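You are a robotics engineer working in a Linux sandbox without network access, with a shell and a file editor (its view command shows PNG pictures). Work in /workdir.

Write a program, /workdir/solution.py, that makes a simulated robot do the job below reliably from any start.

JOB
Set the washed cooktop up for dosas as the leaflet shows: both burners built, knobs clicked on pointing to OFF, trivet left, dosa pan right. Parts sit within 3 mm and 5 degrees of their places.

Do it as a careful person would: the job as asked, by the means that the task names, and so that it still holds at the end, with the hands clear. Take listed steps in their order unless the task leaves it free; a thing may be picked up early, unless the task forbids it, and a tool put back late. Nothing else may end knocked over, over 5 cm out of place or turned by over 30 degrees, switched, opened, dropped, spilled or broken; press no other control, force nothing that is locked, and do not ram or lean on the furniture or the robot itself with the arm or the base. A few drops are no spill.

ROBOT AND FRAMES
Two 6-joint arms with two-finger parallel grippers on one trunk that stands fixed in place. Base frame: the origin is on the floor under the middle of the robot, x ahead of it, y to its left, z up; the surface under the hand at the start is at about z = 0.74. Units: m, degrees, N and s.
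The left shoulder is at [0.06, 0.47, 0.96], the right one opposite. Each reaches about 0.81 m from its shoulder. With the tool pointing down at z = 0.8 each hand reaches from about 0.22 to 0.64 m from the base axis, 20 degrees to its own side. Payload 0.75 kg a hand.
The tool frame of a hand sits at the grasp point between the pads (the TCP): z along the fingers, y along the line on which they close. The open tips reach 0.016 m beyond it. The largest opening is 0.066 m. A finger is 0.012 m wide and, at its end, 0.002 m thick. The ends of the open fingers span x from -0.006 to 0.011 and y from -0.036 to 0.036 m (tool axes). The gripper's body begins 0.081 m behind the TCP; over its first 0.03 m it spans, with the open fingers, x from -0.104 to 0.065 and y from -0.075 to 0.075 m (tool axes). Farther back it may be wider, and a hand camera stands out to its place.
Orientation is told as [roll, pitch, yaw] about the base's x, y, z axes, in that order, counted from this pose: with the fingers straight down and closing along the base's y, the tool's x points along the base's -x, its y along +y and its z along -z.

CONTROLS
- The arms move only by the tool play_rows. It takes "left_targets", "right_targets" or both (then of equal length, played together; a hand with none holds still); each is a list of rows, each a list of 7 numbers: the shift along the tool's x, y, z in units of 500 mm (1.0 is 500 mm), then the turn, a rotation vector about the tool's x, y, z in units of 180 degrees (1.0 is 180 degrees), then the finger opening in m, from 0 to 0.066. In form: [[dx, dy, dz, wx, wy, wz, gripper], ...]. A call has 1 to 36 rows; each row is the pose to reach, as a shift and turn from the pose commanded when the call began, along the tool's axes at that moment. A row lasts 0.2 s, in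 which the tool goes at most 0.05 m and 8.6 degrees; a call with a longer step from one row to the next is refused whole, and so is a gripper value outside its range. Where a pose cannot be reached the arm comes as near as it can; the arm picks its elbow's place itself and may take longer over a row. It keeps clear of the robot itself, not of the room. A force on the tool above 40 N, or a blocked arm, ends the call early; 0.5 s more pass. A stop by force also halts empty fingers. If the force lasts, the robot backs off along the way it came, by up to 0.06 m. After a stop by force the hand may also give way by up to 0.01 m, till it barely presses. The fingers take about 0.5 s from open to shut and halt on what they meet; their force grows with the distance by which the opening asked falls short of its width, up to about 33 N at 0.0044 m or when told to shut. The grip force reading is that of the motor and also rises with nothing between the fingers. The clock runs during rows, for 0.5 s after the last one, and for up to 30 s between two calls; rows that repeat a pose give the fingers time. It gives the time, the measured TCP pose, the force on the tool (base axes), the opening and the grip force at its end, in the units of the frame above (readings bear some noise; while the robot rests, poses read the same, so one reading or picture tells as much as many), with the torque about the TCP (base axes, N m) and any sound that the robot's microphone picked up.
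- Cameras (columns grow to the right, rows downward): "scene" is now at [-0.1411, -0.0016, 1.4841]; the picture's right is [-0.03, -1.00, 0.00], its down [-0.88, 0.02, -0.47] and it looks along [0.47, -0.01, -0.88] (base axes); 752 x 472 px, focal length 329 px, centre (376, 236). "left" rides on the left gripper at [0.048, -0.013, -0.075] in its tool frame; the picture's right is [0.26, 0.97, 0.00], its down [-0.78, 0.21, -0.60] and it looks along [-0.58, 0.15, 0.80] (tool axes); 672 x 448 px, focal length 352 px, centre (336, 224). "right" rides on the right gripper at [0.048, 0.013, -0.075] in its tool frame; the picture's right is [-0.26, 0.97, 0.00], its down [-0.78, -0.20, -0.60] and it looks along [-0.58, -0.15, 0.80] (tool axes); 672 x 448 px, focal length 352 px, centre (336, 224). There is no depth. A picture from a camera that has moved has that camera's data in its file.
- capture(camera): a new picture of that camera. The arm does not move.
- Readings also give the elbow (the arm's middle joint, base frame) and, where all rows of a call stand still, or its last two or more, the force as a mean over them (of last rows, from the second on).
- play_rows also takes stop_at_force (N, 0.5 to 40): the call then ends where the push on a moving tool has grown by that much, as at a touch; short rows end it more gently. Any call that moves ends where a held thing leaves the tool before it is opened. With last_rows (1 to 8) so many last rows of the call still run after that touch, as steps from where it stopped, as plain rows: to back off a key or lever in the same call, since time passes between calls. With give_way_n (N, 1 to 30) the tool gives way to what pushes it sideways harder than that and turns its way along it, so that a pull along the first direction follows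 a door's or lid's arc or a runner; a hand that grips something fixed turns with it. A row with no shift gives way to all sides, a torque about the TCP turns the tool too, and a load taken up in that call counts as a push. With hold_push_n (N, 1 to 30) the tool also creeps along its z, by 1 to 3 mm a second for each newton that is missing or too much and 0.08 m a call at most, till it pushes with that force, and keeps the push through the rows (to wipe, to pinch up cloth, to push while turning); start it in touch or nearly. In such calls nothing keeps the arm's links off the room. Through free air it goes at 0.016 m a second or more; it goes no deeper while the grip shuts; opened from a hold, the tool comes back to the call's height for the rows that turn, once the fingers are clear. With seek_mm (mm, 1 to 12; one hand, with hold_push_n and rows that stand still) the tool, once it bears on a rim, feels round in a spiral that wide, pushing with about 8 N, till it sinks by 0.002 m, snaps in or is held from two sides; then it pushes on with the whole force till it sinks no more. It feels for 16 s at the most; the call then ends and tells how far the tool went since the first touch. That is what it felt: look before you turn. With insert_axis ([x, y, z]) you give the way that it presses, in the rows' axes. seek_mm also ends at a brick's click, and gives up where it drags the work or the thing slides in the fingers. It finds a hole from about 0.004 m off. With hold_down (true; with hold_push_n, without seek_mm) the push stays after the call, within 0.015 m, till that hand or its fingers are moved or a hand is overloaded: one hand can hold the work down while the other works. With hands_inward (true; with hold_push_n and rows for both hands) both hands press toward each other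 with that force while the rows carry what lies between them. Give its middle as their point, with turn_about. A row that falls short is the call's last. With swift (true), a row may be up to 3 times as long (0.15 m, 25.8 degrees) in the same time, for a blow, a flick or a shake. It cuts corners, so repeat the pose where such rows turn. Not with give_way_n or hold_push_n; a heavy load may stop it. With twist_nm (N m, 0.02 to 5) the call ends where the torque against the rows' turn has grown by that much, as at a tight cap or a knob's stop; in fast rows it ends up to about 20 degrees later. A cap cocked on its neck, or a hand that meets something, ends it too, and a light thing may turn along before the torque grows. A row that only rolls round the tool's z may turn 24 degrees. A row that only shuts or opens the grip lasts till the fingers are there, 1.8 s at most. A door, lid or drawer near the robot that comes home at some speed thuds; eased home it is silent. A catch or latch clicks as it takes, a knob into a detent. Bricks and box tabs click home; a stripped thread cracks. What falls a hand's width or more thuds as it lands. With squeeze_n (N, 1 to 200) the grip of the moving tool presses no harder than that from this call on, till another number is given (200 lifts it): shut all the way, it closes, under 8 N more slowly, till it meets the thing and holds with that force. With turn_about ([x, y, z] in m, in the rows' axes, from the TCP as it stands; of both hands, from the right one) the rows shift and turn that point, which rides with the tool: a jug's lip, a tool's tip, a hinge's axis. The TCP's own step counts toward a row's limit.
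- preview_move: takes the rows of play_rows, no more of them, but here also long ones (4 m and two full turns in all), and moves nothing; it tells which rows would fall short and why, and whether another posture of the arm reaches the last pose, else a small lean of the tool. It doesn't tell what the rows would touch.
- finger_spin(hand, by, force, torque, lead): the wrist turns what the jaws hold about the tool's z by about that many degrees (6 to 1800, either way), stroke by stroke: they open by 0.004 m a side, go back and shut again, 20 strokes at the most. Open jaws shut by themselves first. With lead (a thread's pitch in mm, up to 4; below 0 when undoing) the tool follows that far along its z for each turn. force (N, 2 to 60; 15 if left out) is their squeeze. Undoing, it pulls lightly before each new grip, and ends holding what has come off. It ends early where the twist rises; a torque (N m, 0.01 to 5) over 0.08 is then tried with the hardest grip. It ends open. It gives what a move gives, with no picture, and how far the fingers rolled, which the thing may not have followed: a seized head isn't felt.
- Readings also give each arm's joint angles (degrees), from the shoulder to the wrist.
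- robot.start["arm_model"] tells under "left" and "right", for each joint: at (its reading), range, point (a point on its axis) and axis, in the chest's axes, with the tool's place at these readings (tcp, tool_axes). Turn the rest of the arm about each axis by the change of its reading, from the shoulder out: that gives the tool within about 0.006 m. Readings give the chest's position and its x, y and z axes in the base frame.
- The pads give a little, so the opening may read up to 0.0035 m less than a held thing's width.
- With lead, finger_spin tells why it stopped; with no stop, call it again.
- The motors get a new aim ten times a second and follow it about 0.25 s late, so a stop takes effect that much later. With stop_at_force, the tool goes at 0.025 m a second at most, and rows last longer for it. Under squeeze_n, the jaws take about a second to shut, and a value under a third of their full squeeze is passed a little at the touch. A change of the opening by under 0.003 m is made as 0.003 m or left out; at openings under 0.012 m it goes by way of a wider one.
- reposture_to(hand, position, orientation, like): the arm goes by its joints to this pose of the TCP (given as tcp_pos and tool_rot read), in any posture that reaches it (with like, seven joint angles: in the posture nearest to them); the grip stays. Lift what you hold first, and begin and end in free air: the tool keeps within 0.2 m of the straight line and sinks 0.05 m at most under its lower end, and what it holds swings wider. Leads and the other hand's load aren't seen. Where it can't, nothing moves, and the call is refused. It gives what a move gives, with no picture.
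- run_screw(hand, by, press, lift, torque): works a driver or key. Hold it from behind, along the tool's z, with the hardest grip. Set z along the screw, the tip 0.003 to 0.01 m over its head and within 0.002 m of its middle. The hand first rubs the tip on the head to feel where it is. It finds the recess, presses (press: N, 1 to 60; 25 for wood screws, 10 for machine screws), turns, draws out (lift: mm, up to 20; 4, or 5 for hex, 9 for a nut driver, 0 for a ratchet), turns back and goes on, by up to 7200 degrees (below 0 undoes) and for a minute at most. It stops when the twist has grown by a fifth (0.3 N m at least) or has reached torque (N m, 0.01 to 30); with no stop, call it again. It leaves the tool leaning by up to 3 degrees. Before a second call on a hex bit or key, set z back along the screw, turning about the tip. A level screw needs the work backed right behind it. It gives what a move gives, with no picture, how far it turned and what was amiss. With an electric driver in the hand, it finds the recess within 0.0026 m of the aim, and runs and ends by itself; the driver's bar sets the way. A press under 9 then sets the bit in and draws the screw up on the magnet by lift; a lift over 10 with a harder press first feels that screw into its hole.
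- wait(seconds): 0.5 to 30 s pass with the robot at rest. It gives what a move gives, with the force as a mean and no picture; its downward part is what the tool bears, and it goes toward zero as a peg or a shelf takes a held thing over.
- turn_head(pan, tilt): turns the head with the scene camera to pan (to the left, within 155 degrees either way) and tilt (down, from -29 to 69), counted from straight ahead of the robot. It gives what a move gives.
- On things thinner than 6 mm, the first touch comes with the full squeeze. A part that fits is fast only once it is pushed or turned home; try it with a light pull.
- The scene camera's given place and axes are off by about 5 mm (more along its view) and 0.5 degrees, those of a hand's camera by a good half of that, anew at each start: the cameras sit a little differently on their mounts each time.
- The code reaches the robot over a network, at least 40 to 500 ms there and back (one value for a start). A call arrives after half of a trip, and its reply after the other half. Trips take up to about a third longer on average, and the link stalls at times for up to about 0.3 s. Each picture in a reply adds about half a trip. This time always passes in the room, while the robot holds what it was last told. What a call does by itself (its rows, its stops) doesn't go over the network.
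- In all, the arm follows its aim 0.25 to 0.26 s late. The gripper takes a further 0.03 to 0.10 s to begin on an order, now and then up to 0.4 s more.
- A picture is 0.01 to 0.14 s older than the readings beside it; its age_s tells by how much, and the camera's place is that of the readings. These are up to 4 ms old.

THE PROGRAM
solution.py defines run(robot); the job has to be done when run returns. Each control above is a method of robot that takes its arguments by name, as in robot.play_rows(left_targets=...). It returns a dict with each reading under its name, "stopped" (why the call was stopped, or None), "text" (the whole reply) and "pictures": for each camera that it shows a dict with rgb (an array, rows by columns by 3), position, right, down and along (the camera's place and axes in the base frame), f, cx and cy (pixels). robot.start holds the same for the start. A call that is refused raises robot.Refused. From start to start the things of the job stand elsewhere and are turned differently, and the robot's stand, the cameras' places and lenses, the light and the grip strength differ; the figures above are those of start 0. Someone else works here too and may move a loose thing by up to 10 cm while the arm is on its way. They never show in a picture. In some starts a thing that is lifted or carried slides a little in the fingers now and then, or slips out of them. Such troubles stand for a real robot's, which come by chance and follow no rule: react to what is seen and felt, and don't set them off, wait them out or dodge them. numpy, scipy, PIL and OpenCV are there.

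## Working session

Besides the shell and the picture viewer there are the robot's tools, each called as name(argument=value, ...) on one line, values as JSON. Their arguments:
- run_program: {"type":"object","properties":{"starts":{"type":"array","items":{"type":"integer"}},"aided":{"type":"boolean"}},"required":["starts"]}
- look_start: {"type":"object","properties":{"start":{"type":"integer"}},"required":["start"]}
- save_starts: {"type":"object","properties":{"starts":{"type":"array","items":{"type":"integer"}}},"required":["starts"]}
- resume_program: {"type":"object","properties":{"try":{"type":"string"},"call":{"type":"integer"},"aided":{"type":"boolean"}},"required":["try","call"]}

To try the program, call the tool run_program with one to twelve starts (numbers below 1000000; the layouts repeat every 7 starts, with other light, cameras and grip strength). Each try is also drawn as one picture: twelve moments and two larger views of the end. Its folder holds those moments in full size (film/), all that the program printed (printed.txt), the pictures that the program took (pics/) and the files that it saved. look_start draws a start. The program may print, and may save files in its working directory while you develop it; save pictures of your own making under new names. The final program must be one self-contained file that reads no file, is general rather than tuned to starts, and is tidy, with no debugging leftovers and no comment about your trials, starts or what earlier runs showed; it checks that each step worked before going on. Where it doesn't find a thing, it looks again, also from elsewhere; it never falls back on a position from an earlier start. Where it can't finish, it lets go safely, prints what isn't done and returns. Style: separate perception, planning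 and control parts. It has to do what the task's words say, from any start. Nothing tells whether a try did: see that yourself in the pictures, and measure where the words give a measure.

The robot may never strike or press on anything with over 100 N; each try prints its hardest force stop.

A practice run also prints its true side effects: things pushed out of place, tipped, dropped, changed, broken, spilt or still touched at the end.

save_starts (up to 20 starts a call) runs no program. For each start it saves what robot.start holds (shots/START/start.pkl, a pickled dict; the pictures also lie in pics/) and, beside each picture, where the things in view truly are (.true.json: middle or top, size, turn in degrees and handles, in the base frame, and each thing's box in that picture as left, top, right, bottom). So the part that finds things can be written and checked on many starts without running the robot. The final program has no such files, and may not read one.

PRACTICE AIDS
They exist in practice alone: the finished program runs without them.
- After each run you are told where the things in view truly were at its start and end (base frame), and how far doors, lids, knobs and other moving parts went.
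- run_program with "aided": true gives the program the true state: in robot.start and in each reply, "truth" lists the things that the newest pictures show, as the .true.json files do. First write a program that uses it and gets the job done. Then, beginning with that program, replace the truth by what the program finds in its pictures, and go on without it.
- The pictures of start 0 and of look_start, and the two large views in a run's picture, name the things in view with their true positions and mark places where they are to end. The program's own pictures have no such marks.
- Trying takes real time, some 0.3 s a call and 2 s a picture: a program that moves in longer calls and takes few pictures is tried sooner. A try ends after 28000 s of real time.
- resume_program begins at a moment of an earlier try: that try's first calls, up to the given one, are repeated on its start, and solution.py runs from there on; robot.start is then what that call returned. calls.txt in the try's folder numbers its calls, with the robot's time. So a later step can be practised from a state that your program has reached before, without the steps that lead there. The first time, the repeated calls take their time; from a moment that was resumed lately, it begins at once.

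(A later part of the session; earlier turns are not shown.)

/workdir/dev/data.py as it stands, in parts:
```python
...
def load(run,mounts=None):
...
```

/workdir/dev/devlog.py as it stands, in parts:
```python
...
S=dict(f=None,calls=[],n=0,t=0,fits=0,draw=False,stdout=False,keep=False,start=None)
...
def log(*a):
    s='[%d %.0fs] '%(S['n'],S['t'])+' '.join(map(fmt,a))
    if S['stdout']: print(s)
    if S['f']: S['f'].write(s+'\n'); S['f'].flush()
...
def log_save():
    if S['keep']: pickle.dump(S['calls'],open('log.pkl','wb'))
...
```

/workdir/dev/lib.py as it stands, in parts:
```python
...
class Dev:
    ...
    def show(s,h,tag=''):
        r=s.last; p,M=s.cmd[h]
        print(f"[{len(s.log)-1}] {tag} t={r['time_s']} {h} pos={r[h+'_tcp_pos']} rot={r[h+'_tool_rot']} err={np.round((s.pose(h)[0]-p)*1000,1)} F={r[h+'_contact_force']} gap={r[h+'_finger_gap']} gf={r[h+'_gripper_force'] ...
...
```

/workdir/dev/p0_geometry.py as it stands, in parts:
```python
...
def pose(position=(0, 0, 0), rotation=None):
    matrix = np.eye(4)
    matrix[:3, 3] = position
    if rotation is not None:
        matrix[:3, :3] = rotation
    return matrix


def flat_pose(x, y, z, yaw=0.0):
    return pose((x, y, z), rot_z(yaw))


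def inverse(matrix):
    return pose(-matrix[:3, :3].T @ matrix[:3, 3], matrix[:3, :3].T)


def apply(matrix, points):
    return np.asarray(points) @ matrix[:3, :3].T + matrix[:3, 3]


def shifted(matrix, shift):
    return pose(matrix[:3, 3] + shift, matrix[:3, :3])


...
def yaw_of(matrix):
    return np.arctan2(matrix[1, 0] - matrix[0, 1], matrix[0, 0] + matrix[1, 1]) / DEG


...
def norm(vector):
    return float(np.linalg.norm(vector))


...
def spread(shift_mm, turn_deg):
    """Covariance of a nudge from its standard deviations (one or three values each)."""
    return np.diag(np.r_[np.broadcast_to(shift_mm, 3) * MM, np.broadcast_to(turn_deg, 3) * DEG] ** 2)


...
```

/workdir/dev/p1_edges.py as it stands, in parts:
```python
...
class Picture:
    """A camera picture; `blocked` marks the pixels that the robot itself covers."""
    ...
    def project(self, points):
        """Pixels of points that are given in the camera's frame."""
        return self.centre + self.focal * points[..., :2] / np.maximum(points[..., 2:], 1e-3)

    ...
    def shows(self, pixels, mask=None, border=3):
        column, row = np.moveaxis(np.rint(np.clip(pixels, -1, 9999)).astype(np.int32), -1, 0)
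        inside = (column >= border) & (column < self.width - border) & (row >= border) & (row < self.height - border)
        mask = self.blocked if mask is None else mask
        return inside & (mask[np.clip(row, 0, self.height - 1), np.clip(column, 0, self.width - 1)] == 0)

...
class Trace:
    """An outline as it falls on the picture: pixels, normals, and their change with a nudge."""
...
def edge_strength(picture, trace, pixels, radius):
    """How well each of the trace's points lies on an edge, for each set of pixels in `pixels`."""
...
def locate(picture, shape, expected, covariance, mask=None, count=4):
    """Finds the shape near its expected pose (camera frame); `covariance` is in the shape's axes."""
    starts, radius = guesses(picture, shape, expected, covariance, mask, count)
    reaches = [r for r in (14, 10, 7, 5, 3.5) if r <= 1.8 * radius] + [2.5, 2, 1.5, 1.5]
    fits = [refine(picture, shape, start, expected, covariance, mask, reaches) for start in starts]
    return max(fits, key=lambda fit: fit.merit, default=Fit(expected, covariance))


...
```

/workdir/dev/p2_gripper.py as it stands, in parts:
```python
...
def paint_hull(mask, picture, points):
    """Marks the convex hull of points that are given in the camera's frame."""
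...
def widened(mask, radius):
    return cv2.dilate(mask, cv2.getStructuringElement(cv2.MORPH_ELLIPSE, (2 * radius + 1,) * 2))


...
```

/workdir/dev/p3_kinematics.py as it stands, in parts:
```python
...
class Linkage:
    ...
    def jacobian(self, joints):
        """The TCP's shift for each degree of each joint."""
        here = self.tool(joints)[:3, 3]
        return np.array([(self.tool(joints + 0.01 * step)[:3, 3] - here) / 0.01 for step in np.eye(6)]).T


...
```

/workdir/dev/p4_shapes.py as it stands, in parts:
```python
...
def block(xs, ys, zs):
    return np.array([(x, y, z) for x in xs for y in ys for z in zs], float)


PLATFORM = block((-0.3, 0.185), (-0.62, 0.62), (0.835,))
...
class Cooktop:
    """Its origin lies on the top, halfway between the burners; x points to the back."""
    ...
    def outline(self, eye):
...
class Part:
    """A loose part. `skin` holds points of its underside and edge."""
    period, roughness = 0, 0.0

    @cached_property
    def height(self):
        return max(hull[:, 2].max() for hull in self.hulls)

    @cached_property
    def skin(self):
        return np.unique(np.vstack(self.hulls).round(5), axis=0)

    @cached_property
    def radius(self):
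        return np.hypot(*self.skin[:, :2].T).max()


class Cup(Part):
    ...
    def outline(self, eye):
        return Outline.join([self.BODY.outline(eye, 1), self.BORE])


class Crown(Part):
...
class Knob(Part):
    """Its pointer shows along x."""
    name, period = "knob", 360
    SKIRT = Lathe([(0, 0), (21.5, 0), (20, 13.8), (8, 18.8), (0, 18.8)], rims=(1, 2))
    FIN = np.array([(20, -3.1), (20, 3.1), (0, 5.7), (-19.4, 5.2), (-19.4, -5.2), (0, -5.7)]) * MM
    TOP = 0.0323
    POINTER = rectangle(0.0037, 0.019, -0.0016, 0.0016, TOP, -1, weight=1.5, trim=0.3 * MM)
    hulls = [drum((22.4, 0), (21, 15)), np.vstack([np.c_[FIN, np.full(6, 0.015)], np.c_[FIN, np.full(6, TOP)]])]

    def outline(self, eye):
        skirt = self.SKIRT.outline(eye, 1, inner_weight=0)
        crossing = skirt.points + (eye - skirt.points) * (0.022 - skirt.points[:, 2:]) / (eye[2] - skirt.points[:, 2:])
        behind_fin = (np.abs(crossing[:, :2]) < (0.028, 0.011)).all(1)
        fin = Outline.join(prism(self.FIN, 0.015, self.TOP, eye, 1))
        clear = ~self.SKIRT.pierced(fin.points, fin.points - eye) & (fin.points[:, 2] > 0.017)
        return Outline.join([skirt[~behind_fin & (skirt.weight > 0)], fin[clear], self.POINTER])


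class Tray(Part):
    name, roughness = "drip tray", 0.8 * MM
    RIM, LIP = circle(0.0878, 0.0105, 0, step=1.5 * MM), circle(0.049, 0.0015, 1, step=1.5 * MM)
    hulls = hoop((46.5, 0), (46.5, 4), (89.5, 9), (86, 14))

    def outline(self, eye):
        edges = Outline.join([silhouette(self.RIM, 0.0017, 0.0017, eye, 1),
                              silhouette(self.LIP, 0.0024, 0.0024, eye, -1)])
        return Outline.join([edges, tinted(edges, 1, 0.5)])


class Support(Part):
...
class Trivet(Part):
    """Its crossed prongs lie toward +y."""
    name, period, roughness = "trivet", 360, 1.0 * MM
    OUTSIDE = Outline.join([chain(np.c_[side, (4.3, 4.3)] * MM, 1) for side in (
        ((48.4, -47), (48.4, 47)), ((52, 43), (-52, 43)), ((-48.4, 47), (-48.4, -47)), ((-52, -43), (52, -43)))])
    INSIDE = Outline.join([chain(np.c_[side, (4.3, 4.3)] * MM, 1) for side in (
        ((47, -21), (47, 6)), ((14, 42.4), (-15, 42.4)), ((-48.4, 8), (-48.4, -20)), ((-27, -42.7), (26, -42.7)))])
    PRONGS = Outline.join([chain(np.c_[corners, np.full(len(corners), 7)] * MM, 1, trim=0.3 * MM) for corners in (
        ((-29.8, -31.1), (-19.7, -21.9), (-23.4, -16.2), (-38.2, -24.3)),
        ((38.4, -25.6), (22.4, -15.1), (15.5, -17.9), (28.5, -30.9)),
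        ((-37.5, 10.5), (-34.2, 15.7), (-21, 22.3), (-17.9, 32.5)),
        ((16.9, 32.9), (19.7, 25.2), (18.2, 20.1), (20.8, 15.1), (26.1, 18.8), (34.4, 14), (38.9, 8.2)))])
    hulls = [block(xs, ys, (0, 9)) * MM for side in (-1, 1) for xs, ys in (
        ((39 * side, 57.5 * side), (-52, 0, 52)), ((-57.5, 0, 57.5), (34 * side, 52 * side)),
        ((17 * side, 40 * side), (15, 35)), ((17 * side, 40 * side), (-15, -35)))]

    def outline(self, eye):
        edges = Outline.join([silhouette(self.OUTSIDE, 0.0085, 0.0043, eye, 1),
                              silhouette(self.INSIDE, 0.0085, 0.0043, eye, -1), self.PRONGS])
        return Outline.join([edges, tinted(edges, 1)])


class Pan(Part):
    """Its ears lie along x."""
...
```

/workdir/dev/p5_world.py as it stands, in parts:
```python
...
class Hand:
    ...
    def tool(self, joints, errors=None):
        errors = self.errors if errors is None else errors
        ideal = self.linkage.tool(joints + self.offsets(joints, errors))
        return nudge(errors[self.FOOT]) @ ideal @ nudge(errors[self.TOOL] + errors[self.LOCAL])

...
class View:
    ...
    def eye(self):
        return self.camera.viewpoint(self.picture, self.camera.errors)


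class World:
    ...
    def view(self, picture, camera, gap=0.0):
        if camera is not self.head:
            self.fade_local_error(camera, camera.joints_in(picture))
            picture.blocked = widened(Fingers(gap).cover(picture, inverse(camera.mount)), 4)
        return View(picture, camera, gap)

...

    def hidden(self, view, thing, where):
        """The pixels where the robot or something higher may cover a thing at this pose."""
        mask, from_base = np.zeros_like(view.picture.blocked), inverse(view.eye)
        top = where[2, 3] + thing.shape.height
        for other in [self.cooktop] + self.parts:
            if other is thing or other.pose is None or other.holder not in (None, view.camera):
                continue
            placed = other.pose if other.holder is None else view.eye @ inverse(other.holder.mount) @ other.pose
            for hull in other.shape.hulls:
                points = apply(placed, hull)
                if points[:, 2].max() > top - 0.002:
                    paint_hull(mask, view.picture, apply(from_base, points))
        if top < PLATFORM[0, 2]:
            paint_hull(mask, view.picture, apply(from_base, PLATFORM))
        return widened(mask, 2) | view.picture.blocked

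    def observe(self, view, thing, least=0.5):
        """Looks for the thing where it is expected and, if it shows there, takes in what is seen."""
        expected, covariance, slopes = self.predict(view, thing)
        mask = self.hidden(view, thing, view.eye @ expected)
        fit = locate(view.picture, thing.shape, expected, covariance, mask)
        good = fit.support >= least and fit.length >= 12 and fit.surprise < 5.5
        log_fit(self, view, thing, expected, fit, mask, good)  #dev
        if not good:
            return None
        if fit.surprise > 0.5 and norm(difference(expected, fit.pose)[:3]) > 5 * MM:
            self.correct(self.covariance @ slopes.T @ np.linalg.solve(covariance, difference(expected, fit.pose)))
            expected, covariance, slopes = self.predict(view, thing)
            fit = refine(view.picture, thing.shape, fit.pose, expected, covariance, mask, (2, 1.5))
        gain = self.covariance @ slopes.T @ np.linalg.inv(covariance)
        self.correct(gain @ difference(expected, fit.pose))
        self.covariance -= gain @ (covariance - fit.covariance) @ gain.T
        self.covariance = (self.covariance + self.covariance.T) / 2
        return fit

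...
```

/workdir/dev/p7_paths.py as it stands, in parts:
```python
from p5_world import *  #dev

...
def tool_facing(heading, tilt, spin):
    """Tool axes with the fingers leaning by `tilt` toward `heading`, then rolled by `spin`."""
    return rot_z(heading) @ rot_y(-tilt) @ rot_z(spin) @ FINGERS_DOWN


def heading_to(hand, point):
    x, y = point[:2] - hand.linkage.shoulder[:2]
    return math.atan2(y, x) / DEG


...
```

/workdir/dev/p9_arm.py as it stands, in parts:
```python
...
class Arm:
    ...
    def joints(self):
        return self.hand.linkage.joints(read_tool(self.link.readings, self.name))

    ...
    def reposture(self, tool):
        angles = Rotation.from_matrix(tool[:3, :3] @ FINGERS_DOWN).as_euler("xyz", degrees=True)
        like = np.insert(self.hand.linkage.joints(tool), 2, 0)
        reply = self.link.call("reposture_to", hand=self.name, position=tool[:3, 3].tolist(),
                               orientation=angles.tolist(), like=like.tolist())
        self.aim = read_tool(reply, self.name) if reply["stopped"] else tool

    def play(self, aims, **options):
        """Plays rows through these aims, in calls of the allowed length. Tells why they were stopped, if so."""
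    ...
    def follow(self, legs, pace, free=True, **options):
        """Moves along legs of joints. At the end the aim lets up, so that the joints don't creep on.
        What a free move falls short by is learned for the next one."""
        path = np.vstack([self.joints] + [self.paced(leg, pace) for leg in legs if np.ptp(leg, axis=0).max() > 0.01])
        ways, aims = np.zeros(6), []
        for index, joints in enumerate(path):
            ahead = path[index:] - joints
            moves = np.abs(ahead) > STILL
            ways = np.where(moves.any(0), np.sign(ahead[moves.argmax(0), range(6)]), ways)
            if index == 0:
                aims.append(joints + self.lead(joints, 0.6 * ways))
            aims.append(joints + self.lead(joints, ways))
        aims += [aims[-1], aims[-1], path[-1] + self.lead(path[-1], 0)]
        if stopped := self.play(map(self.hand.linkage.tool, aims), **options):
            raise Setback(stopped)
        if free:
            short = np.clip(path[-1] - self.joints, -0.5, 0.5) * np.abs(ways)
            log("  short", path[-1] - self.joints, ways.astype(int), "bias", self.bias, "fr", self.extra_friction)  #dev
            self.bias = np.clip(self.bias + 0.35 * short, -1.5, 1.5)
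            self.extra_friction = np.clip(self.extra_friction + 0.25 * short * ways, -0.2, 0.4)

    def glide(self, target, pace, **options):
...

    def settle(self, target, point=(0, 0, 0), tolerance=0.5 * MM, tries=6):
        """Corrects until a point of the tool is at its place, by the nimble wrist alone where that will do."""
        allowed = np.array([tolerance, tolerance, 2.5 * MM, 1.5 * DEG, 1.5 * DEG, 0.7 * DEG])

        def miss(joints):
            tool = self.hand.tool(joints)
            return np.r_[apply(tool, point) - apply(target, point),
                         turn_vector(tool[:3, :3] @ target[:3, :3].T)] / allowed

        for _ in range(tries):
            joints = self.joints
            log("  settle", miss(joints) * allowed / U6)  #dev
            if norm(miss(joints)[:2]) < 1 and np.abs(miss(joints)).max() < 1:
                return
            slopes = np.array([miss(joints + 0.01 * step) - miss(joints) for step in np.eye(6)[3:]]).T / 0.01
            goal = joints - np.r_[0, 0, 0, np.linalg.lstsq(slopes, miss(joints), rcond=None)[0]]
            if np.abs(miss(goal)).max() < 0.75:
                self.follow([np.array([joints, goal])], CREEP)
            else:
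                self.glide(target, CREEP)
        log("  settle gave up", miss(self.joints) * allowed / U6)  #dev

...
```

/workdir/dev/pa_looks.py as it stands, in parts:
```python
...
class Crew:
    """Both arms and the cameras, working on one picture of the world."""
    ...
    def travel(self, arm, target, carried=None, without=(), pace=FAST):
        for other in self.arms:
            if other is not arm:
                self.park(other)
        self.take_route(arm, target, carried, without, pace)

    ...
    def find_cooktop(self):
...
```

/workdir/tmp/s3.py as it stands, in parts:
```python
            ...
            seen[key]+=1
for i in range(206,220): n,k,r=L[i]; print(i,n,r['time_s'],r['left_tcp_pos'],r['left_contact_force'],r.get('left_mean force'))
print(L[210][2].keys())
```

```bash
cd /workdir; grep " Q " runs/014_start2/log.txt
```

```text
[5 11s] Q travel [43.04 53.41 36.71 -0.02 84.78  0.24] lead+sag [-0.14 -0.55  0.53  0.02  0.13 -0.24] tau [ 0.4  -1.25 -3.2 ]
[6 16s] Q wait [43.   53.32 36.94 -0.02 84.64  0.2 ] lead+sag [-0.11 -0.46  0.3   0.02  0.26 -0.2 ] tau [ 0.72 -0.34 -2.53]
[7 20s] Q wait [42.98 53.17 37.19 -0.02 84.54  0.18] lead+sag [-0.09 -0.31  0.05  0.02  0.36 -0.18] tau [-0.01 -0.99 -2.45]
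[8 25s] Q wait [42.96 53.11 37.22 -0.01 84.56  0.16] lead+sag [-0.07 -0.25  0.02  0.01  0.34 -0.16] tau [ 0.01 -0.52 -1.67]
[9 27s] Q null rows [42.96 53.08 37.22 -0.01 84.59  0.16] lead+sag [-0.06 -0.22  0.02  0.01  0.31 -0.16] tau [ 0.56 -0.36 -1.61]
[10 29s] Q null rows [42.94 53.09 37.2  -0.01 84.61  0.14] lead+sag [-0.05 -0.23  0.04  0.01  0.29 -0.14] tau [ 0.09 -0.43 -1.55]
[11 31s] Q null rows [42.98 53.09 37.16 -0.12 84.65  0.19] lead+sag [-0.08 -0.23  0.08  0.12  0.25 -0.19] tau [ 0.04 -0.23 -1.09]
[12 33s] Q wrist [42.97 53.05 36.41 -0.11 85.95  0.18] lead+sag [-0.08 -0.19  0.83  0.11 -0.54 -0.18] tau [-0.05  0.81  0.85]
[13 35s] Q wrist [42.98 53.12 36.29 -0.12 85.38  0.19] lead+sag [-0.09 -0.26  0.95  0.12 -0.48 -0.19] tau [-0.14 -1.66 -2.69]
[14 36s] Q wrist [42.98 52.96 37.54 -0.12 84.7   0.19] lead+sag [-0.09 -0.1  -0.3   0.12  0.7  -0.19] tau [ 0.29 -1.42 -3.31]
[15 38s] Q wrist [42.98 53.13 37.08 -0.11 85.18  0.19] lead+sag [-0.09 -0.27  0.16  0.11 -0.28 -0.19] tau [0.06 2.63 2.89]
[16 40s] Q wrist [42.97 53.05 37.22 -0.11 84.93  0.18] lead+sag [-0.08 -0.19  0.02  0.11  0.47 -0.18] tau [-0.27 -1.6  -3.27]
[17 42s] Q wrist [42.93 52.96 37.37 -0.01 84.87  0.13] lead+sag [-0.04 -0.1  -0.13  0.01  0.03 -0.13] tau [-0.04  1.18  0.91]
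[18 44s] Q wrist [42.92 52.84 38.02 -0.01 84.85  0.12] lead+sag [-0.02  0.02 -0.78  0.01  0.56 -0.12] tau [0.22 2.81 2.42]
[19 45s] Q wrist [42.92 52.84 37.91 -0.01 84.75  0.12] lead+sag [-0.03  0.02 -0.67  0.01  0.15 -0.12] tau [0.58 0.66 0.09]
[20 47s] Q follow [42.92 53.07 37.57  0.39 85.46  0.19] lead+sag [-0.06 -0.41  0.51 -0.09 -0.36 -0.16] tau [-0.25  1.55  1.14]
[21 49s] Q follow [42.94 52.83 38.01  0.68 84.66  0.17] lead+sag [-0.07  0.07 -0.26 -0.02  0.4  -0.06] tau [ 0.05 -0.67 -1.94]
[22 51s] Q follow [42.91 52.76 38.41  0.08 84.44  0.2 ] lead+sag [-0.02 -0.1  -0.22  0.27  0.6  -0.11] tau [-0.12 -0.59 -1.97]
[23 52s] Q follow [42.94 52.79 38.93 -0.11 83.88  0.15] lead+sag [-0.07 -0.21 -0.34 -0.03  0.51 -0.03] tau [-0.09  0.04 -1.22]
[24 54s] Q follow [42.89 52.78 39.2   0.19 84.62  0.17] lead+sag [-0.01 -0.16 -0.1   0.04 -0.1  -0.11] tau [-0.08 -0.28 -1.17]
[25 56s] Q follow [42.9  52.74 39.85  0.49 84.31  0.15] lead+sag [-0.06 -0.14 -0.47  0.04  0.2  -0.06] tau [-0.12  2.29  2.23]
[26 58s] Q follow [42.9  52.73 39.88  0.09 84.69  0.19] lead+sag [-0.05 -0.16  0.14  0.14  0.11 -0.12] tau [-0.26 -0.32 -1.1 ]
[27 60s] Q follow [42.9  52.66 40.1   0.09 84.45  0.19] lead+sag [-0.05 -0.1  -0.05 -0.22  0.11 -0.08] tau [-0.04  0.51 -0.4 ]
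[28 62s] Q travel [30.02 57.59 31.86 -0.13 63.85 -0.1 ] lead+sag [-0.   -0.76  1.55  0.1  -0.95  0.02] tau [-0.46  1.49  0.72]
[29 67s] Q wait [30.04 57.5  31.99 -0.19 63.71  0.03] lead+sag [-0.02 -0.67  1.42  0.16 -0.81 -0.11] tau [-0.08 -1.29 -2.35]
[30 72s] Q wait [30.03 57.43 32.17 -0.19 63.6   0.02] lead+sag [-0.02 -0.6   1.24  0.16 -0.7  -0.11] tau [ 0.09 -0.91 -1.88]
[31 76s] Q wait [30.04 57.34 32.34 -0.19 63.52  0.04] lead+sag [-0.03 -0.51  1.06  0.17 -0.61 -0.12] tau [-0.17 -0.78 -1.54]
[32 78s] Q null rows [30.04 57.34 32.34 -0.19 63.52  0.04] lead+sag [-0.03 -0.51  1.06  0.17 -0.61 -0.12] tau [-0.12 -0.03 -0.95]
[33 80s] Q null rows [30.03 57.31 32.38 -0.19 63.51  0.03] lead+sag [-0.02 -0.48  1.03  0.16 -0.61 -0.11] tau [-0.25 -0.45 -1.21]
[34 83s] Q null rows [30.04 57.27 32.46 -0.19 63.47  0.03] lead+sag [-0.02 -0.44  0.94  0.17 -0.57 -0.12] tau [ 0.04 -0.3  -0.97]
[35 84s] Q wrist [30.02 57.32 32.91 -0.18 63.67  0.01] lead+sag [-0.01 -0.49  0.5   0.16 -0.26 -0.09] tau [0.34 1.3  0.79]
[36 86s] Q wrist [30.04 57.27 33.24 -0.2  63.09  0.04] lead+sag [-0.03 -0.44  0.17  0.17 -0.19 -0.12] tau [-0.15 -1.97 -3.76]
[37 88s] Q wrist [30.03 57.1  34.1  -0.01 62.8   0.03] lead+sag [-0.01 -0.27 -0.69 -0.02  0.6  -0.11] tau [ 0.23  0.68 -1.05]
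[38 90s] Q wrist [30.01 57.27 33.13 -0.   63.5   0.01] lead+sag [ 0.01 -0.44  0.28 -0.02 -0.6  -0.09] tau [-0.01  2.64  2.65]
[39 92s] Q wrist [30.   57.2  33.53 -0.07 63.57 -0.06] lead+sag [ 0.01 -0.38 -0.12  0.04 -0.17 -0.03] tau [-0.52  1.99  1.64]
[40 93s] Q wrist [30.02 57.24 32.66 -0.07 63.7  -0.04] lead+sag [-0.01 -0.41  0.75  0.05 -0.79 -0.05] tau [-0.33  0.67  0.38]
[41 95s] Q wrist [30.04 57.26 33.17 -0.25 63.47 -0.03] lead+sag [-0.02 -0.43  0.23  0.23 -0.06 -0.05] tau [0.   1.26 0.42]
[42 97s] Q wrist [30.04 57.23 32.75 -0.25 63.72 -0.03] lead+sag [-0.02 -0.4   0.66  0.23 -0.82 -0.05] tau [0.23 2.1  2.22]
[43 99s] Q follow [30.02 57.16 32.31  0.21 64.83 -0.07] lead+sag [-0.02 -0.28  0.79 -0.15 -0.84 -0.01] tau [0.01 2.26 2.98]
[44 100s] Q follow [30.   57.27 31.57  0.39 65.26 -0.07] lead+sag [-0.02 -0.45  1.09  0.08 -0.94 -0.05] tau [-0.53 -0.48 -0.43]
[45 102s] Q follow [30.02 57.19 31.88  0.1  64.83 -0.03] lead+sag [-0.05 -0.27  0.04 -0.01  0.35 -0.09] tau [ 0.22 -1.13 -2.26]
[46 104s] Q follow [30.02 57.07 32.78 -0.25 63.85 -0.05] lead+sag [-0.04 -0.23 -0.56  0.05  0.48 -0.02] tau [-0.18 -1.69 -3.74]
[47 106s] Q follow [30.02 56.92 33.2  -0.07 64.27 -0.04] lead+sag [-0.03 -0.21 -0.07  0.14 -0.16 -0.06] tau [-0.21  0.16 -0.98]
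[48 108s] Q follow [30.   56.87 34.29  0.29 63.25 -0.04] lead+sag [-0.02 -0.3  -0.73  0.    0.65 -0.05] tau [ 0.2  -0.76 -3.42]
[49 109s] Q follow [30.02 56.69 34.95  0.1  63.06 -0.03] lead+sag [-0.05 -0.17 -0.32 -0.08  0.58 -0.05] tau [ 0.95  0.16 -1.57]
[50 111s] Q follow [29.99 56.77 35.24 -0.24 63.19 -0.08] lead+sag [-0.01 -0.44  0.06  0.04 -0.16  0.  ] tau [0.1  1.42 0.86]
```

```bash
cd /workdir; cat > solution.py <<'EOF'
import sys; sys.path.insert(0,'/workdir/dev')
from pa_looks import *
import devlog,pickle,traceback
def run(robot):
    devlog.S.update(f=open('log.txt','w'),keep=True); out=[]
    try: go(robot,out)
    except Exception: print(traceback.format_exc()[-300:])
    log_save()
def go(robot,out):
    c=Crew(robot,[]); W=c.world; c.find_cooktop(); a=c.arms[0]; K=a.hand.linkage
    def series(name,f,n=10):
        R=[]
        for i in range(n):
            t=c.link.readings['time_s']; f((-1)**i); r=c.link.readings; q=a.joints; tau=K.jacobian(q).T@r['left_contact_force']/DEG; R.append(np.r_[q,tau[2],r['time_s']-t])
        R=np.array(R); log('Q',name,'dt',R[:,7].mean(),'\n   j3',R[:,2]-R[0,2],'\n   j5',R[:,4]-R[0,4],'\n   tau3',R[:,6].round(1))
    p=apply(W.cooktop.pose,(-.15,.07,.06)); G=pose(p,tool_facing(heading_to(a.hand,p),5,0)); c.travel(a,G)
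    def mv(d,shares): return lambda s:a.play([K.tool(K.joints(a.aim)+np.array(d)*s*x) for x in shares])
    series('j6',mv([0,0,0,0,0,1],(.25,.5,.75,1,1,1)))
    series('j1',mv([.5,0,0,0,0,0],(.25,.5,.75,1,1,1)))
    series('tiny j5',mv([0,0,0,0,.02,0],(.25,.5,.75,1,1,1)))
    series('one row j5',mv([0,0,0,0,.5,0],(1,)))
    series('long hold j5',mv([0,0,0,0,.5,0],(1,)*15))
    series('slow j5',mv([0,0,0,0,.5,0],np.linspace(.05,1,15)))
    series('reposture j5',lambda s:a.reposture(K.tool(K.joints(a.aim)+np.array([0,0,0,0,.5,0])*s)))
    series('shift y',lambda s:a.play([shifted(a.aim,(0,.003*s,0))]))
    series('shift z',lambda s:a.play([shifted(a.aim,(0,0,.02*s*x)) for x in (.25,.5,.75,1)]))
    series('reposture z',lambda s:a.reposture(shifted(a.aim,(0,0,.02*s))))
EOF
```

```text
(no output)
```

run_program(starts=[2])

```text
start 2: the program ran to its end; ended at 182 s after 105 calls; force stops 0; side effects: none; picture: runs/015_start2/film.png
truly, at the start (base frame, m): burner cup middle [0.385, 0.119, 0.776], turned -100.0 degrees; washed drip tray middle [0.328, 0.26, 0.747], turned -88.0 degrees; brass burner crown middle [0.384, -0.092, 0.748], turned -91.0 degrees; washed pan support middle [0.646, 0.378, 0.755], turned -80.0 degrees; burner cup middle [0.39, 0.034, 0.776], turned -87.0 degrees; washed drip tray middle [0.327, -0.429, 0.747], turned -85.0 degrees; brass burner crown middle [0.261, -0.017, 0.748], turned -84.0 degrees; washed pan support middle [0.396, 0.511, 0.755], turned -36.0 degrees; washed trivet middle [0.314, -0.242, 0.745], turned -110.0 degrees; washed dosa pan middle [0.645, -0.43, 0.753], turned -12.0 degrees; cooktop knob middle [0.3, 0.107, 0.756], turned -21.0 degrees; cooktop knob middle [0.289, -0.121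, 0.756], turned -160.0 degrees
truly, at the end (base frame, m): burner cup middle [0.385, 0.119, 0.776], turned -100.0 degrees; washed drip tray middle [0.328, 0.26, 0.747], turned -88.0 degrees; brass burner crown middle [0.384, -0.092, 0.748], turned -91.0 degrees; washed pan support middle [0.646, 0.378, 0.755], turned -80.0 degrees; burner cup middle [0.39, 0.034, 0.776], turned -87.0 degrees; washed drip tray middle [0.327, -0.429, 0.747], turned -85.0 degrees; brass burner crown middle [0.261, -0.017, 0.748], turned -84.0 degrees; washed pan support middle [0.396, 0.511, 0.755], turned -36.0 degrees; washed trivet middle [0.314, -0.242, 0.745], turned -110.0 degrees; washed dosa pan middle [0.645, -0.43, 0.753], turned -12.0 degrees; cooktop knob middle [0.3, 0.107, 0.756], turned -21.0 degrees; cooktop knob middle [0.289, -0.121, 0.756], turned -160.0 degrees; leaflet middle [0.899, 0.0, 0.993], turned -90.0 degrees
```

```bash
cd /workdir; grep -A3 " Q " runs/015_start2/log.txt
```

```text
[15 29s] Q j6 dt 1.77 
   j3 [0.   0.59 1.29 1.28 1.41 1.24 0.99 0.33 0.31 1.23] 
   j5 [ 0.   -0.7  -0.6  -0.81 -1.27 -0.93 -0.66 -0.17 -0.31 -1.04] 
   tau3 [ 2.4 -1.1  1.5 -0.3 -3.9 -1.2  1.3  0.3 -1.9 -0.6]
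[25 46s] Q j1 dt 1.76 
   j3 [ 0.   -0.03 -0.25 -0.52 -0.44 -0.23 -0.19 -0.32 -0.4  -0.48] 
   j5 [ 0.    0.02  0.04  0.37  0.15 -0.12 -0.03  0.    0.05  0.1 ] 
   tau3 [-0.   1.1  0.2  0.4 -1.1 -0.9  0.  -1.9 -1.  -0.3]
[35 64s] Q tiny j5 dt 1.78 
   j3 [ 0.    0.12  0.05 -0.1   0.18  0.16  0.65  0.72  0.51  0.46] 
   j5 [ 0.   -0.06 -0.05  0.13 -0.1  -0.08 -0.4  -0.31 -0.19 -0.14] 
   tau3 [-3.1 -2.6 -2.2  0.9  0.3  0.4 -3.2  1.3  1.7  0.9]
[45 72s] Q one row j5 dt 0.8 
   j3 [ 0.   -0.14 -0.16 -0.18 -0.12 -0.45 -0.13 -0.02  0.41 -0.11] 
   j5 [ 0.   -1.   -0.48 -0.59 -0.32 -0.14 -0.48 -0.32 -0.83 -0.41] 
   tau3 [ 3.5 -2.7  0.1  1.4  0.7  3.2 -0.3  2.1 -3.2  3.4]
[55 108s] Q long hold j5 dt 3.58 
   j3 [ 0.   -0.68 -0.37 -0.31 -1.1  -0.94 -0.82  0.25 -0.17 -1.09] 
   j5 [ 0.    0.12  0.22  0.02  0.9   0.39  0.38 -0.63  0.33  0.3 ] 
   tau3 [-2.5 -0.8 -1.7  0.   1.1  0.3 -2.1 -2.4  2.  -2. ]
[65 144s] Q slow j5 dt 3.57 
   j3 [ 0.   -0.45  0.13 -0.21 -0.11 -0.69 -0.9  -1.15 -1.25 -0.91] 
   j5 [ 0.    0.25 -0.13  0.36  0.23  0.38  0.92  0.78  1.    0.64] 
   tau3 [-3.2 -1.5 -3.6  2.7  0.1 -0.3  0.7  1.8 -0.8  3.2]
[75 151s] Q reposture j5 dt 0.77 
   j3 [ 0.   -0.23 -0.27 -0.05  0.49  0.47  0.52  0.44  0.31  0.72] 
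   j5 [ 0.   -0.56 -0.35 -0.81 -0.86 -0.67 -0.86 -0.68 -0.38 -1.45] 
   tau3 [ 3.4 -0.2 -1.7 -2.6 -2.8  1.8 -3.2  1.9  2.3 -3.1]
[85 159s] Q shift y dt 0.79 
   j3 [ 0.   -0.39 -0.26 -0.46 -0.19 -0.85  0.16 -0.55 -0.3  -0.79] 
   j5 [0.   0.48 0.2  0.44 0.2  0.91 0.16 0.81 0.4  0.79] 
   tau3 [-4.1  2.  -4.   2.7 -4.   3.  -4.5  2.4 -3.7  3.4]
[95 173s] Q shift z dt 1.37 
   j3 [ 0.    4.36 -0.13  4.25 -0.18  3.72  0.53  4.23 -0.66  3.99] 
   j5 [ 0.   -4.25  0.06 -4.22  0.1  -3.98 -0.33 -4.16  0.27 -4.15] 
   tau3 [ 3.6 -2.2  3.5 -2.8  3.9 -2.1  3.3 -2.9  3.6 -2.2]
[105 182s] Q reposture z dt 0.87 
   j3 [ 0.    4.07  0.24  3.83 -0.14  4.32  0.07  4.29  0.05  4.29] 
   j5 [ 0.   -4.08 -0.12 -3.95  0.01 -4.17 -0.04 -4.19 -0.06 -4.19] 
   tau3 [ 3.2 -3.3  2.9 -2.6  3.2 -2.9  3.  -2.6  3.1 -3. ]
```

```bash
cd /workdir
python3 - <<'EOF'
s=open('dev/p9_arm.py').read()
s=s.replace('''            short = np.clip(path[-1] - self.joints, -0.5, 0.5) * np.abs(ways)
''','''            short = (path[-1] - self.joints) * np.abs(ways)
''').replace('''            self.bias = np.clip(self.bias + 0.35 * short, -1.5, 1.5)
            self.extra_friction = np.clip(self.extra_friction + 0.25 * short * ways, -0.2, 0.4)
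''','''            self.bias = np.clip(self.bias + short - 0.8 * np.clip(short, -0.5, 0.5), -2, 2)
            self.extra_friction = np.clip(self.extra_friction + 0.1 * np.clip(short, -0.5, 0.5) * ways, -0.2, 0.4)
''').replace("tolerance=0.5 * MM, tries=6","tolerance=0.8 * MM, tries=5").replace("tolerance, 2.5 * MM","tolerance, 4 * MM")
open('dev/p9_arm.py','w').write(s)
s=open('dev/p4_shapes.py').read()
s=s.replace('''    """A loose part. `skin` holds points of its underside and edge."""
    period, roughness = 0, 0.0
''','''    """A loose part. A search tries it at `scan_turns`; `least_support` of its outline has to show."""
    period, roughness, scan_turns, least_support = 0, 0.0, (0,), 0.45
''')
s=s.replace('name, period = "knob", 360','name, period, scan_turns = "knob", 360, range(0, 360, 30)')
s=s.replace('name, roughness = "drip tray", 0.8 * MM','name, roughness, least_support = "drip tray", 0.8 * MM, 0.3')
s=s.replace('name, period, roughness = "trivet", 360, 1.0 * MM','name, period, roughness, scan_turns, least_support = "trivet", 360, 1.0 * MM, range(0, 180, 9), 0.3')
open('dev/p4_shapes.py','w').write(s)
EOF
cat > dev/p6_search.py <<'EOF'
from p5_world import *  #dev

# ======================================================================================
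# Perception 4: searching a picture for parts whose place isn't known.
# ======================================================================================

TABLE_X, TABLE_Y, TILE = (0.15, 0.95), (-0.8, 0.7), 0.1


@dataclass
class Sighting:
    shape: Part
    pose: np.ndarray
    merit: float


def floors(world, points):
    """The height of the table or the cooktop at these points."""
    x, y, _ = apply(inverse(world.cooktop.pose), points).T
    on_top = (Cooktop.FRONT < x) & (x < Cooktop.BACK) & (np.abs(y) < Cooktop.HALF_WIDTH)
    return world.table_height + on_top * Cooktop.ABOVE_TABLE


def scan_tile(world, view, shape, middle, mask):
    """The best-matching (score, pose) of a shape within one tile of the table or the cooktop."""
    picture, from_base = view.picture, inverse(view.eye)
    pixel_size = norm(apply(from_base, middle)) / picture.focal
    radius = int(np.clip(np.rint(3.2 * MM / pixel_size), 1, 5))
    steps = np.linspace(-TILE / 2, TILE / 2, int(TILE / (1.5 * radius * pixel_size)) + 2)
    places = middle + block(steps, steps, (0,))
    places = places[np.abs(floors(world, places) - middle[2]) < MM]
    places = places[picture.shows(picture.project(apply(from_base, places)), picture.blocked * 0, border=-60)]
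    best = (0.0, None)
    for yaw in shape.scan_turns if len(places) else ():
        placed = from_base @ flat_pose(*middle, yaw)
        trace = Trace(picture, shape.outline(inverse(placed)[:3, 3]), placed, whole=True, most=90)
        if len(trace.pixels) < 8:
            continue
        pixels = picture.project(np.float32(trace.points) + np.float32((places - middle) @ from_base[:3, :3].T)[:, None])
        seen = picture.shows(pixels, mask) * trace.weight / trace.weight.sum()
        scores = (edge_strength(picture, trace, pixels, radius) * seen).sum(1) / np.maximum(seen.sum(1), 0.7)
        if scores.max() > best[0]:
            best = (scores.max(), flat_pose(*places[scores.argmax()], yaw))
    return best


def sight(view, shape, near, mask):
    """Fits the shape close to a pose, whichever way it is turned."""
    covariance = spread((4, 4, 2), (0.6, 0.6, 8 if shape.period else 0.1))
    fits = [locate(view.picture, shape, inverse(view.eye) @ near @ flat_pose(0, 0, 0, yaw), covariance, mask, count=2)
            for yaw in range(0, shape.period or 1, 30)]
    fit = max(fits, key=lambda fit: fit.merit)
    whole = Trace(view.picture, shape.outline(inverse(fit.pose)[:3, 3]), fit.pose, whole=True).weight.sum()
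    found = view.eye @ fit.pose
    merit = fit.support * min(fit.length / (0.6 * whole + 1e-6), 1) / shape.least_support
    return Sighting(shape, flat_pose(*found[:2, 3], near[2, 3], yaw_of(found)), merit)


def search(world, view, shape, near=None, reach=0.17, count=4):
    """Sightings of a shape anywhere in the picture, or within `reach` of a point."""
    tiles = block(np.arange(*TABLE_X, TILE), np.arange(*TABLE_Y, TILE), (0,)) + [TILE / 2, TILE / 2, 0]
    if near is not None:
        tiles = tiles[np.hypot(*(tiles - near)[:, :2].T) < reach + TILE / 2]
    levels = {height: world.hidden(view, height + shape.height, lambda thing: thing is world.cooktop)
              for height in (world.table_height, world.cooktop.pose[2, 3])}
    peaks = [(*scan_tile(world, view, shape, tile + height * UP, mask), mask)
             for tile in tiles for height, mask in levels.items()
             if norm(tile + height * UP - view.eye[:3, 3]) < 14 * shape.radius + 0.6]
    sightings = []
    for score, where, mask in sorted(peaks, key=lambda peak: -peak[0]):
        if score > 0.2 and len(sightings) < count and all(norm((where - s.pose)[:3, 3]) > 0.015 for s in sightings):
            sightings.append(sight(view, shape, where, mask))
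            log("  sighting", shape.name, sightings[-1].pose[:3, 3] / MM, score, sightings[-1].merit)  #dev
    return [sighting for sighting in sightings if sighting.merit >= 1]
EOF
python3 - <<'EOF'
s=open('/workdir/dev/p5_world.py').read()
a=s.index('    def hidden'); b=s.index('    def observe')
s=s[:a]+'''    def hidden(self, view, top, counts):
        """The pixels where the robot, or one of the things that count, may cover what ends at the height `top`."""
        mask, from_base = np.zeros_like(view.picture.blocked), inverse(view.eye)
        for other in filter(counts, [self.cooktop] + self.parts):
            if other.pose is None or other.holder not in (None, view.camera):
                continue
            placed = other.pose if other.holder is None else view.eye @ inverse(other.holder.mount) @ other.pose
            for hull in other.shape.hulls:
                points = apply(placed, hull)
                if points[:, 2].max() > top - 0.002 and not (other is self.cooktop and top > placed[2, 3] - 0.02):
                    paint_hull(mask, view.picture, apply(from_base, points))
        if top < PLATFORM[0, 2] - 0.01:
            paint_hull(mask, view.picture, apply(from_base, PLATFORM))
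        return widened(mask, 2) | view.picture.blocked

'''+s[b:]
s=s.replace("mask = self.hidden(view, thing, view.eye @ expected)","mask = self.hidden(view, (view.eye @ expected)[2, 3] + thing.shape.height, lambda other: other is not thing)")
open('/workdir/dev/p5_world.py','w').write(s)
EOF
sed -i 's/from p5_world import/from p6_search import/' dev/p7_paths.py
cat > tmp/g1.py <<'EOF'
import sys,time; sys.path.insert(0,'dev')
from pa_looks import *
from viz import *
import pickle,p6_search
from multiprocessing import Pool
K={'burner cup':Cup(),'washed drip tray':Tray(),'brass burner crown':Crown(),'washed pan support':Support(),'washed trivet':Trivet(),'washed dosa pan':Pan(),'cooktop knob':Knob()}
def one(s):
    W,T,out=pickle.load(open('runs/013_start%d/data.pkl'%s,'rb')); T=json.load(open('shots/%d/pics/000_scene.true.json'%s))['things']; R=[]; t0=time.time(); T=[t for t in T if t['name'] in K]
    for i,(h,p) in enumerate(out):
        v=W.view(Picture(p),W.hands.get(h,W.head),.066)
        for n,sh in K.items():
            got=[]; p6_search.log=lambda *a:got.append(a)
            search(W,v,sh)
            for a in got:
                d=[(norm(a[2][:2]/1000-t['centre'][:2]),k) for k,t in enumerate(T)]; dd,k=min(d)
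                R.append((s,i,n,a[3],a[4],dd,T[k]['name'],k,a[2]))
    return R,time.time()-t0
import json
if __name__=='__main__':
    res=Pool(2).map(one,range(7)); R=[r for a,_ in res for r in a]; print([round(t) for _,t in res]); pickle.dump(R,open('tmp/g1.pkl','wb'))
    for n in K:
        for name,sel in (('scene',lambda r:r[1]==0),('hand',lambda r:r[1]>0)):
            tr=[r for r in R if r[2]==n and sel(r) and r[6]==n and r[5]<.02]; best={}
            for r in tr: best[r[0],r[7]]=max(best.get((r[0],r[7]),0),r[4])
            on=[r[4] for r in R if r[2]==n and sel(r) and not(r[6]==n and r[5]<.02) and r[5]<.03]; fa=[r[4] for r in R if r[2]==n and sel(r) and r[5]>=.03]
            print(n[-8:],name,len(best),'true',np.sort(list(best.values()))[:5],'on other',np.sort(on)[-3:],'false',np.sort(fa)[-4:])
EOF
python3 tmp/g1.py
```

```text
[141, 135, 141, 149, 157, 157, 135]
rner cup scene 14 true [1.46 1.52 1.55 1.58 1.58] on other [0.86 0.9  1.02] false [1.07 1.09 1.09 1.12]
rner cup hand 14 true [1.57 1.64 1.66 1.75 1.76] on other [0.94 1.03 1.03] false [0.72 0.74 0.76 0.8 ]
rip tray scene 14 true [1.52 1.6  1.81 1.82 1.85] on other [1.33 1.44 1.52] false [0.6  0.79]
rip tray hand 14 true [1.47 1.56 1.64 1.77 1.87] on other [1.39 1.41 1.42] false [0.63 0.65 0.69 0.82]
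er crown scene 14 true [0.66 0.89 1.34 1.49 1.54] on other [0.49 0.51 0.64] false [0.45 0.47 0.51 0.53]
er crown hand 14 true [1.56 1.64 1.65 1.66 1.66] on other [0.45 0.45 0.51] false [0.43 0.43 0.43 0.53]
 support scene 14 true [1.98 2.   2.01 2.02 2.02] on other [0.91 0.92 0.93] false []
 support hand 14 true [2.01 2.07 2.09 2.09 2.09] on other [0.8  0.81 0.81] false [0.5  0.51 0.51 0.61]
d trivet scene 7 true [1.63 1.75 1.79 1.79 1.83] on other [] false [0.74 0.74 0.75 0.79]
d trivet hand 7 true [1.36 1.4  1.56 1.65 1.65] on other [0.58 0.59 0.67] false [0.77 0.82 0.83 0.88]
dosa pan scene 7 true [1.78 1.92 1.96 1.96 1.97] on other [0.52 0.78 0.8 ] false [0.66 0.67 0.79 0.83]
dosa pan hand 7 true [2.11 2.13 2.13 2.14 2.14] on other [0.56 0.57 0.58] false [0.61 0.61 0.65 0.65]
top knob scene 14 true [1.12 1.28 1.29 1.33 1.35] on other [1.12 1.17 1.19] false [0.83 0.89 0.89 1.08]
top knob hand 14 true [1.72 1.85 1.87 1.89 1.93] on other [1.   1.02 1.04] false [1.06 1.06 1.06 1.07]
```

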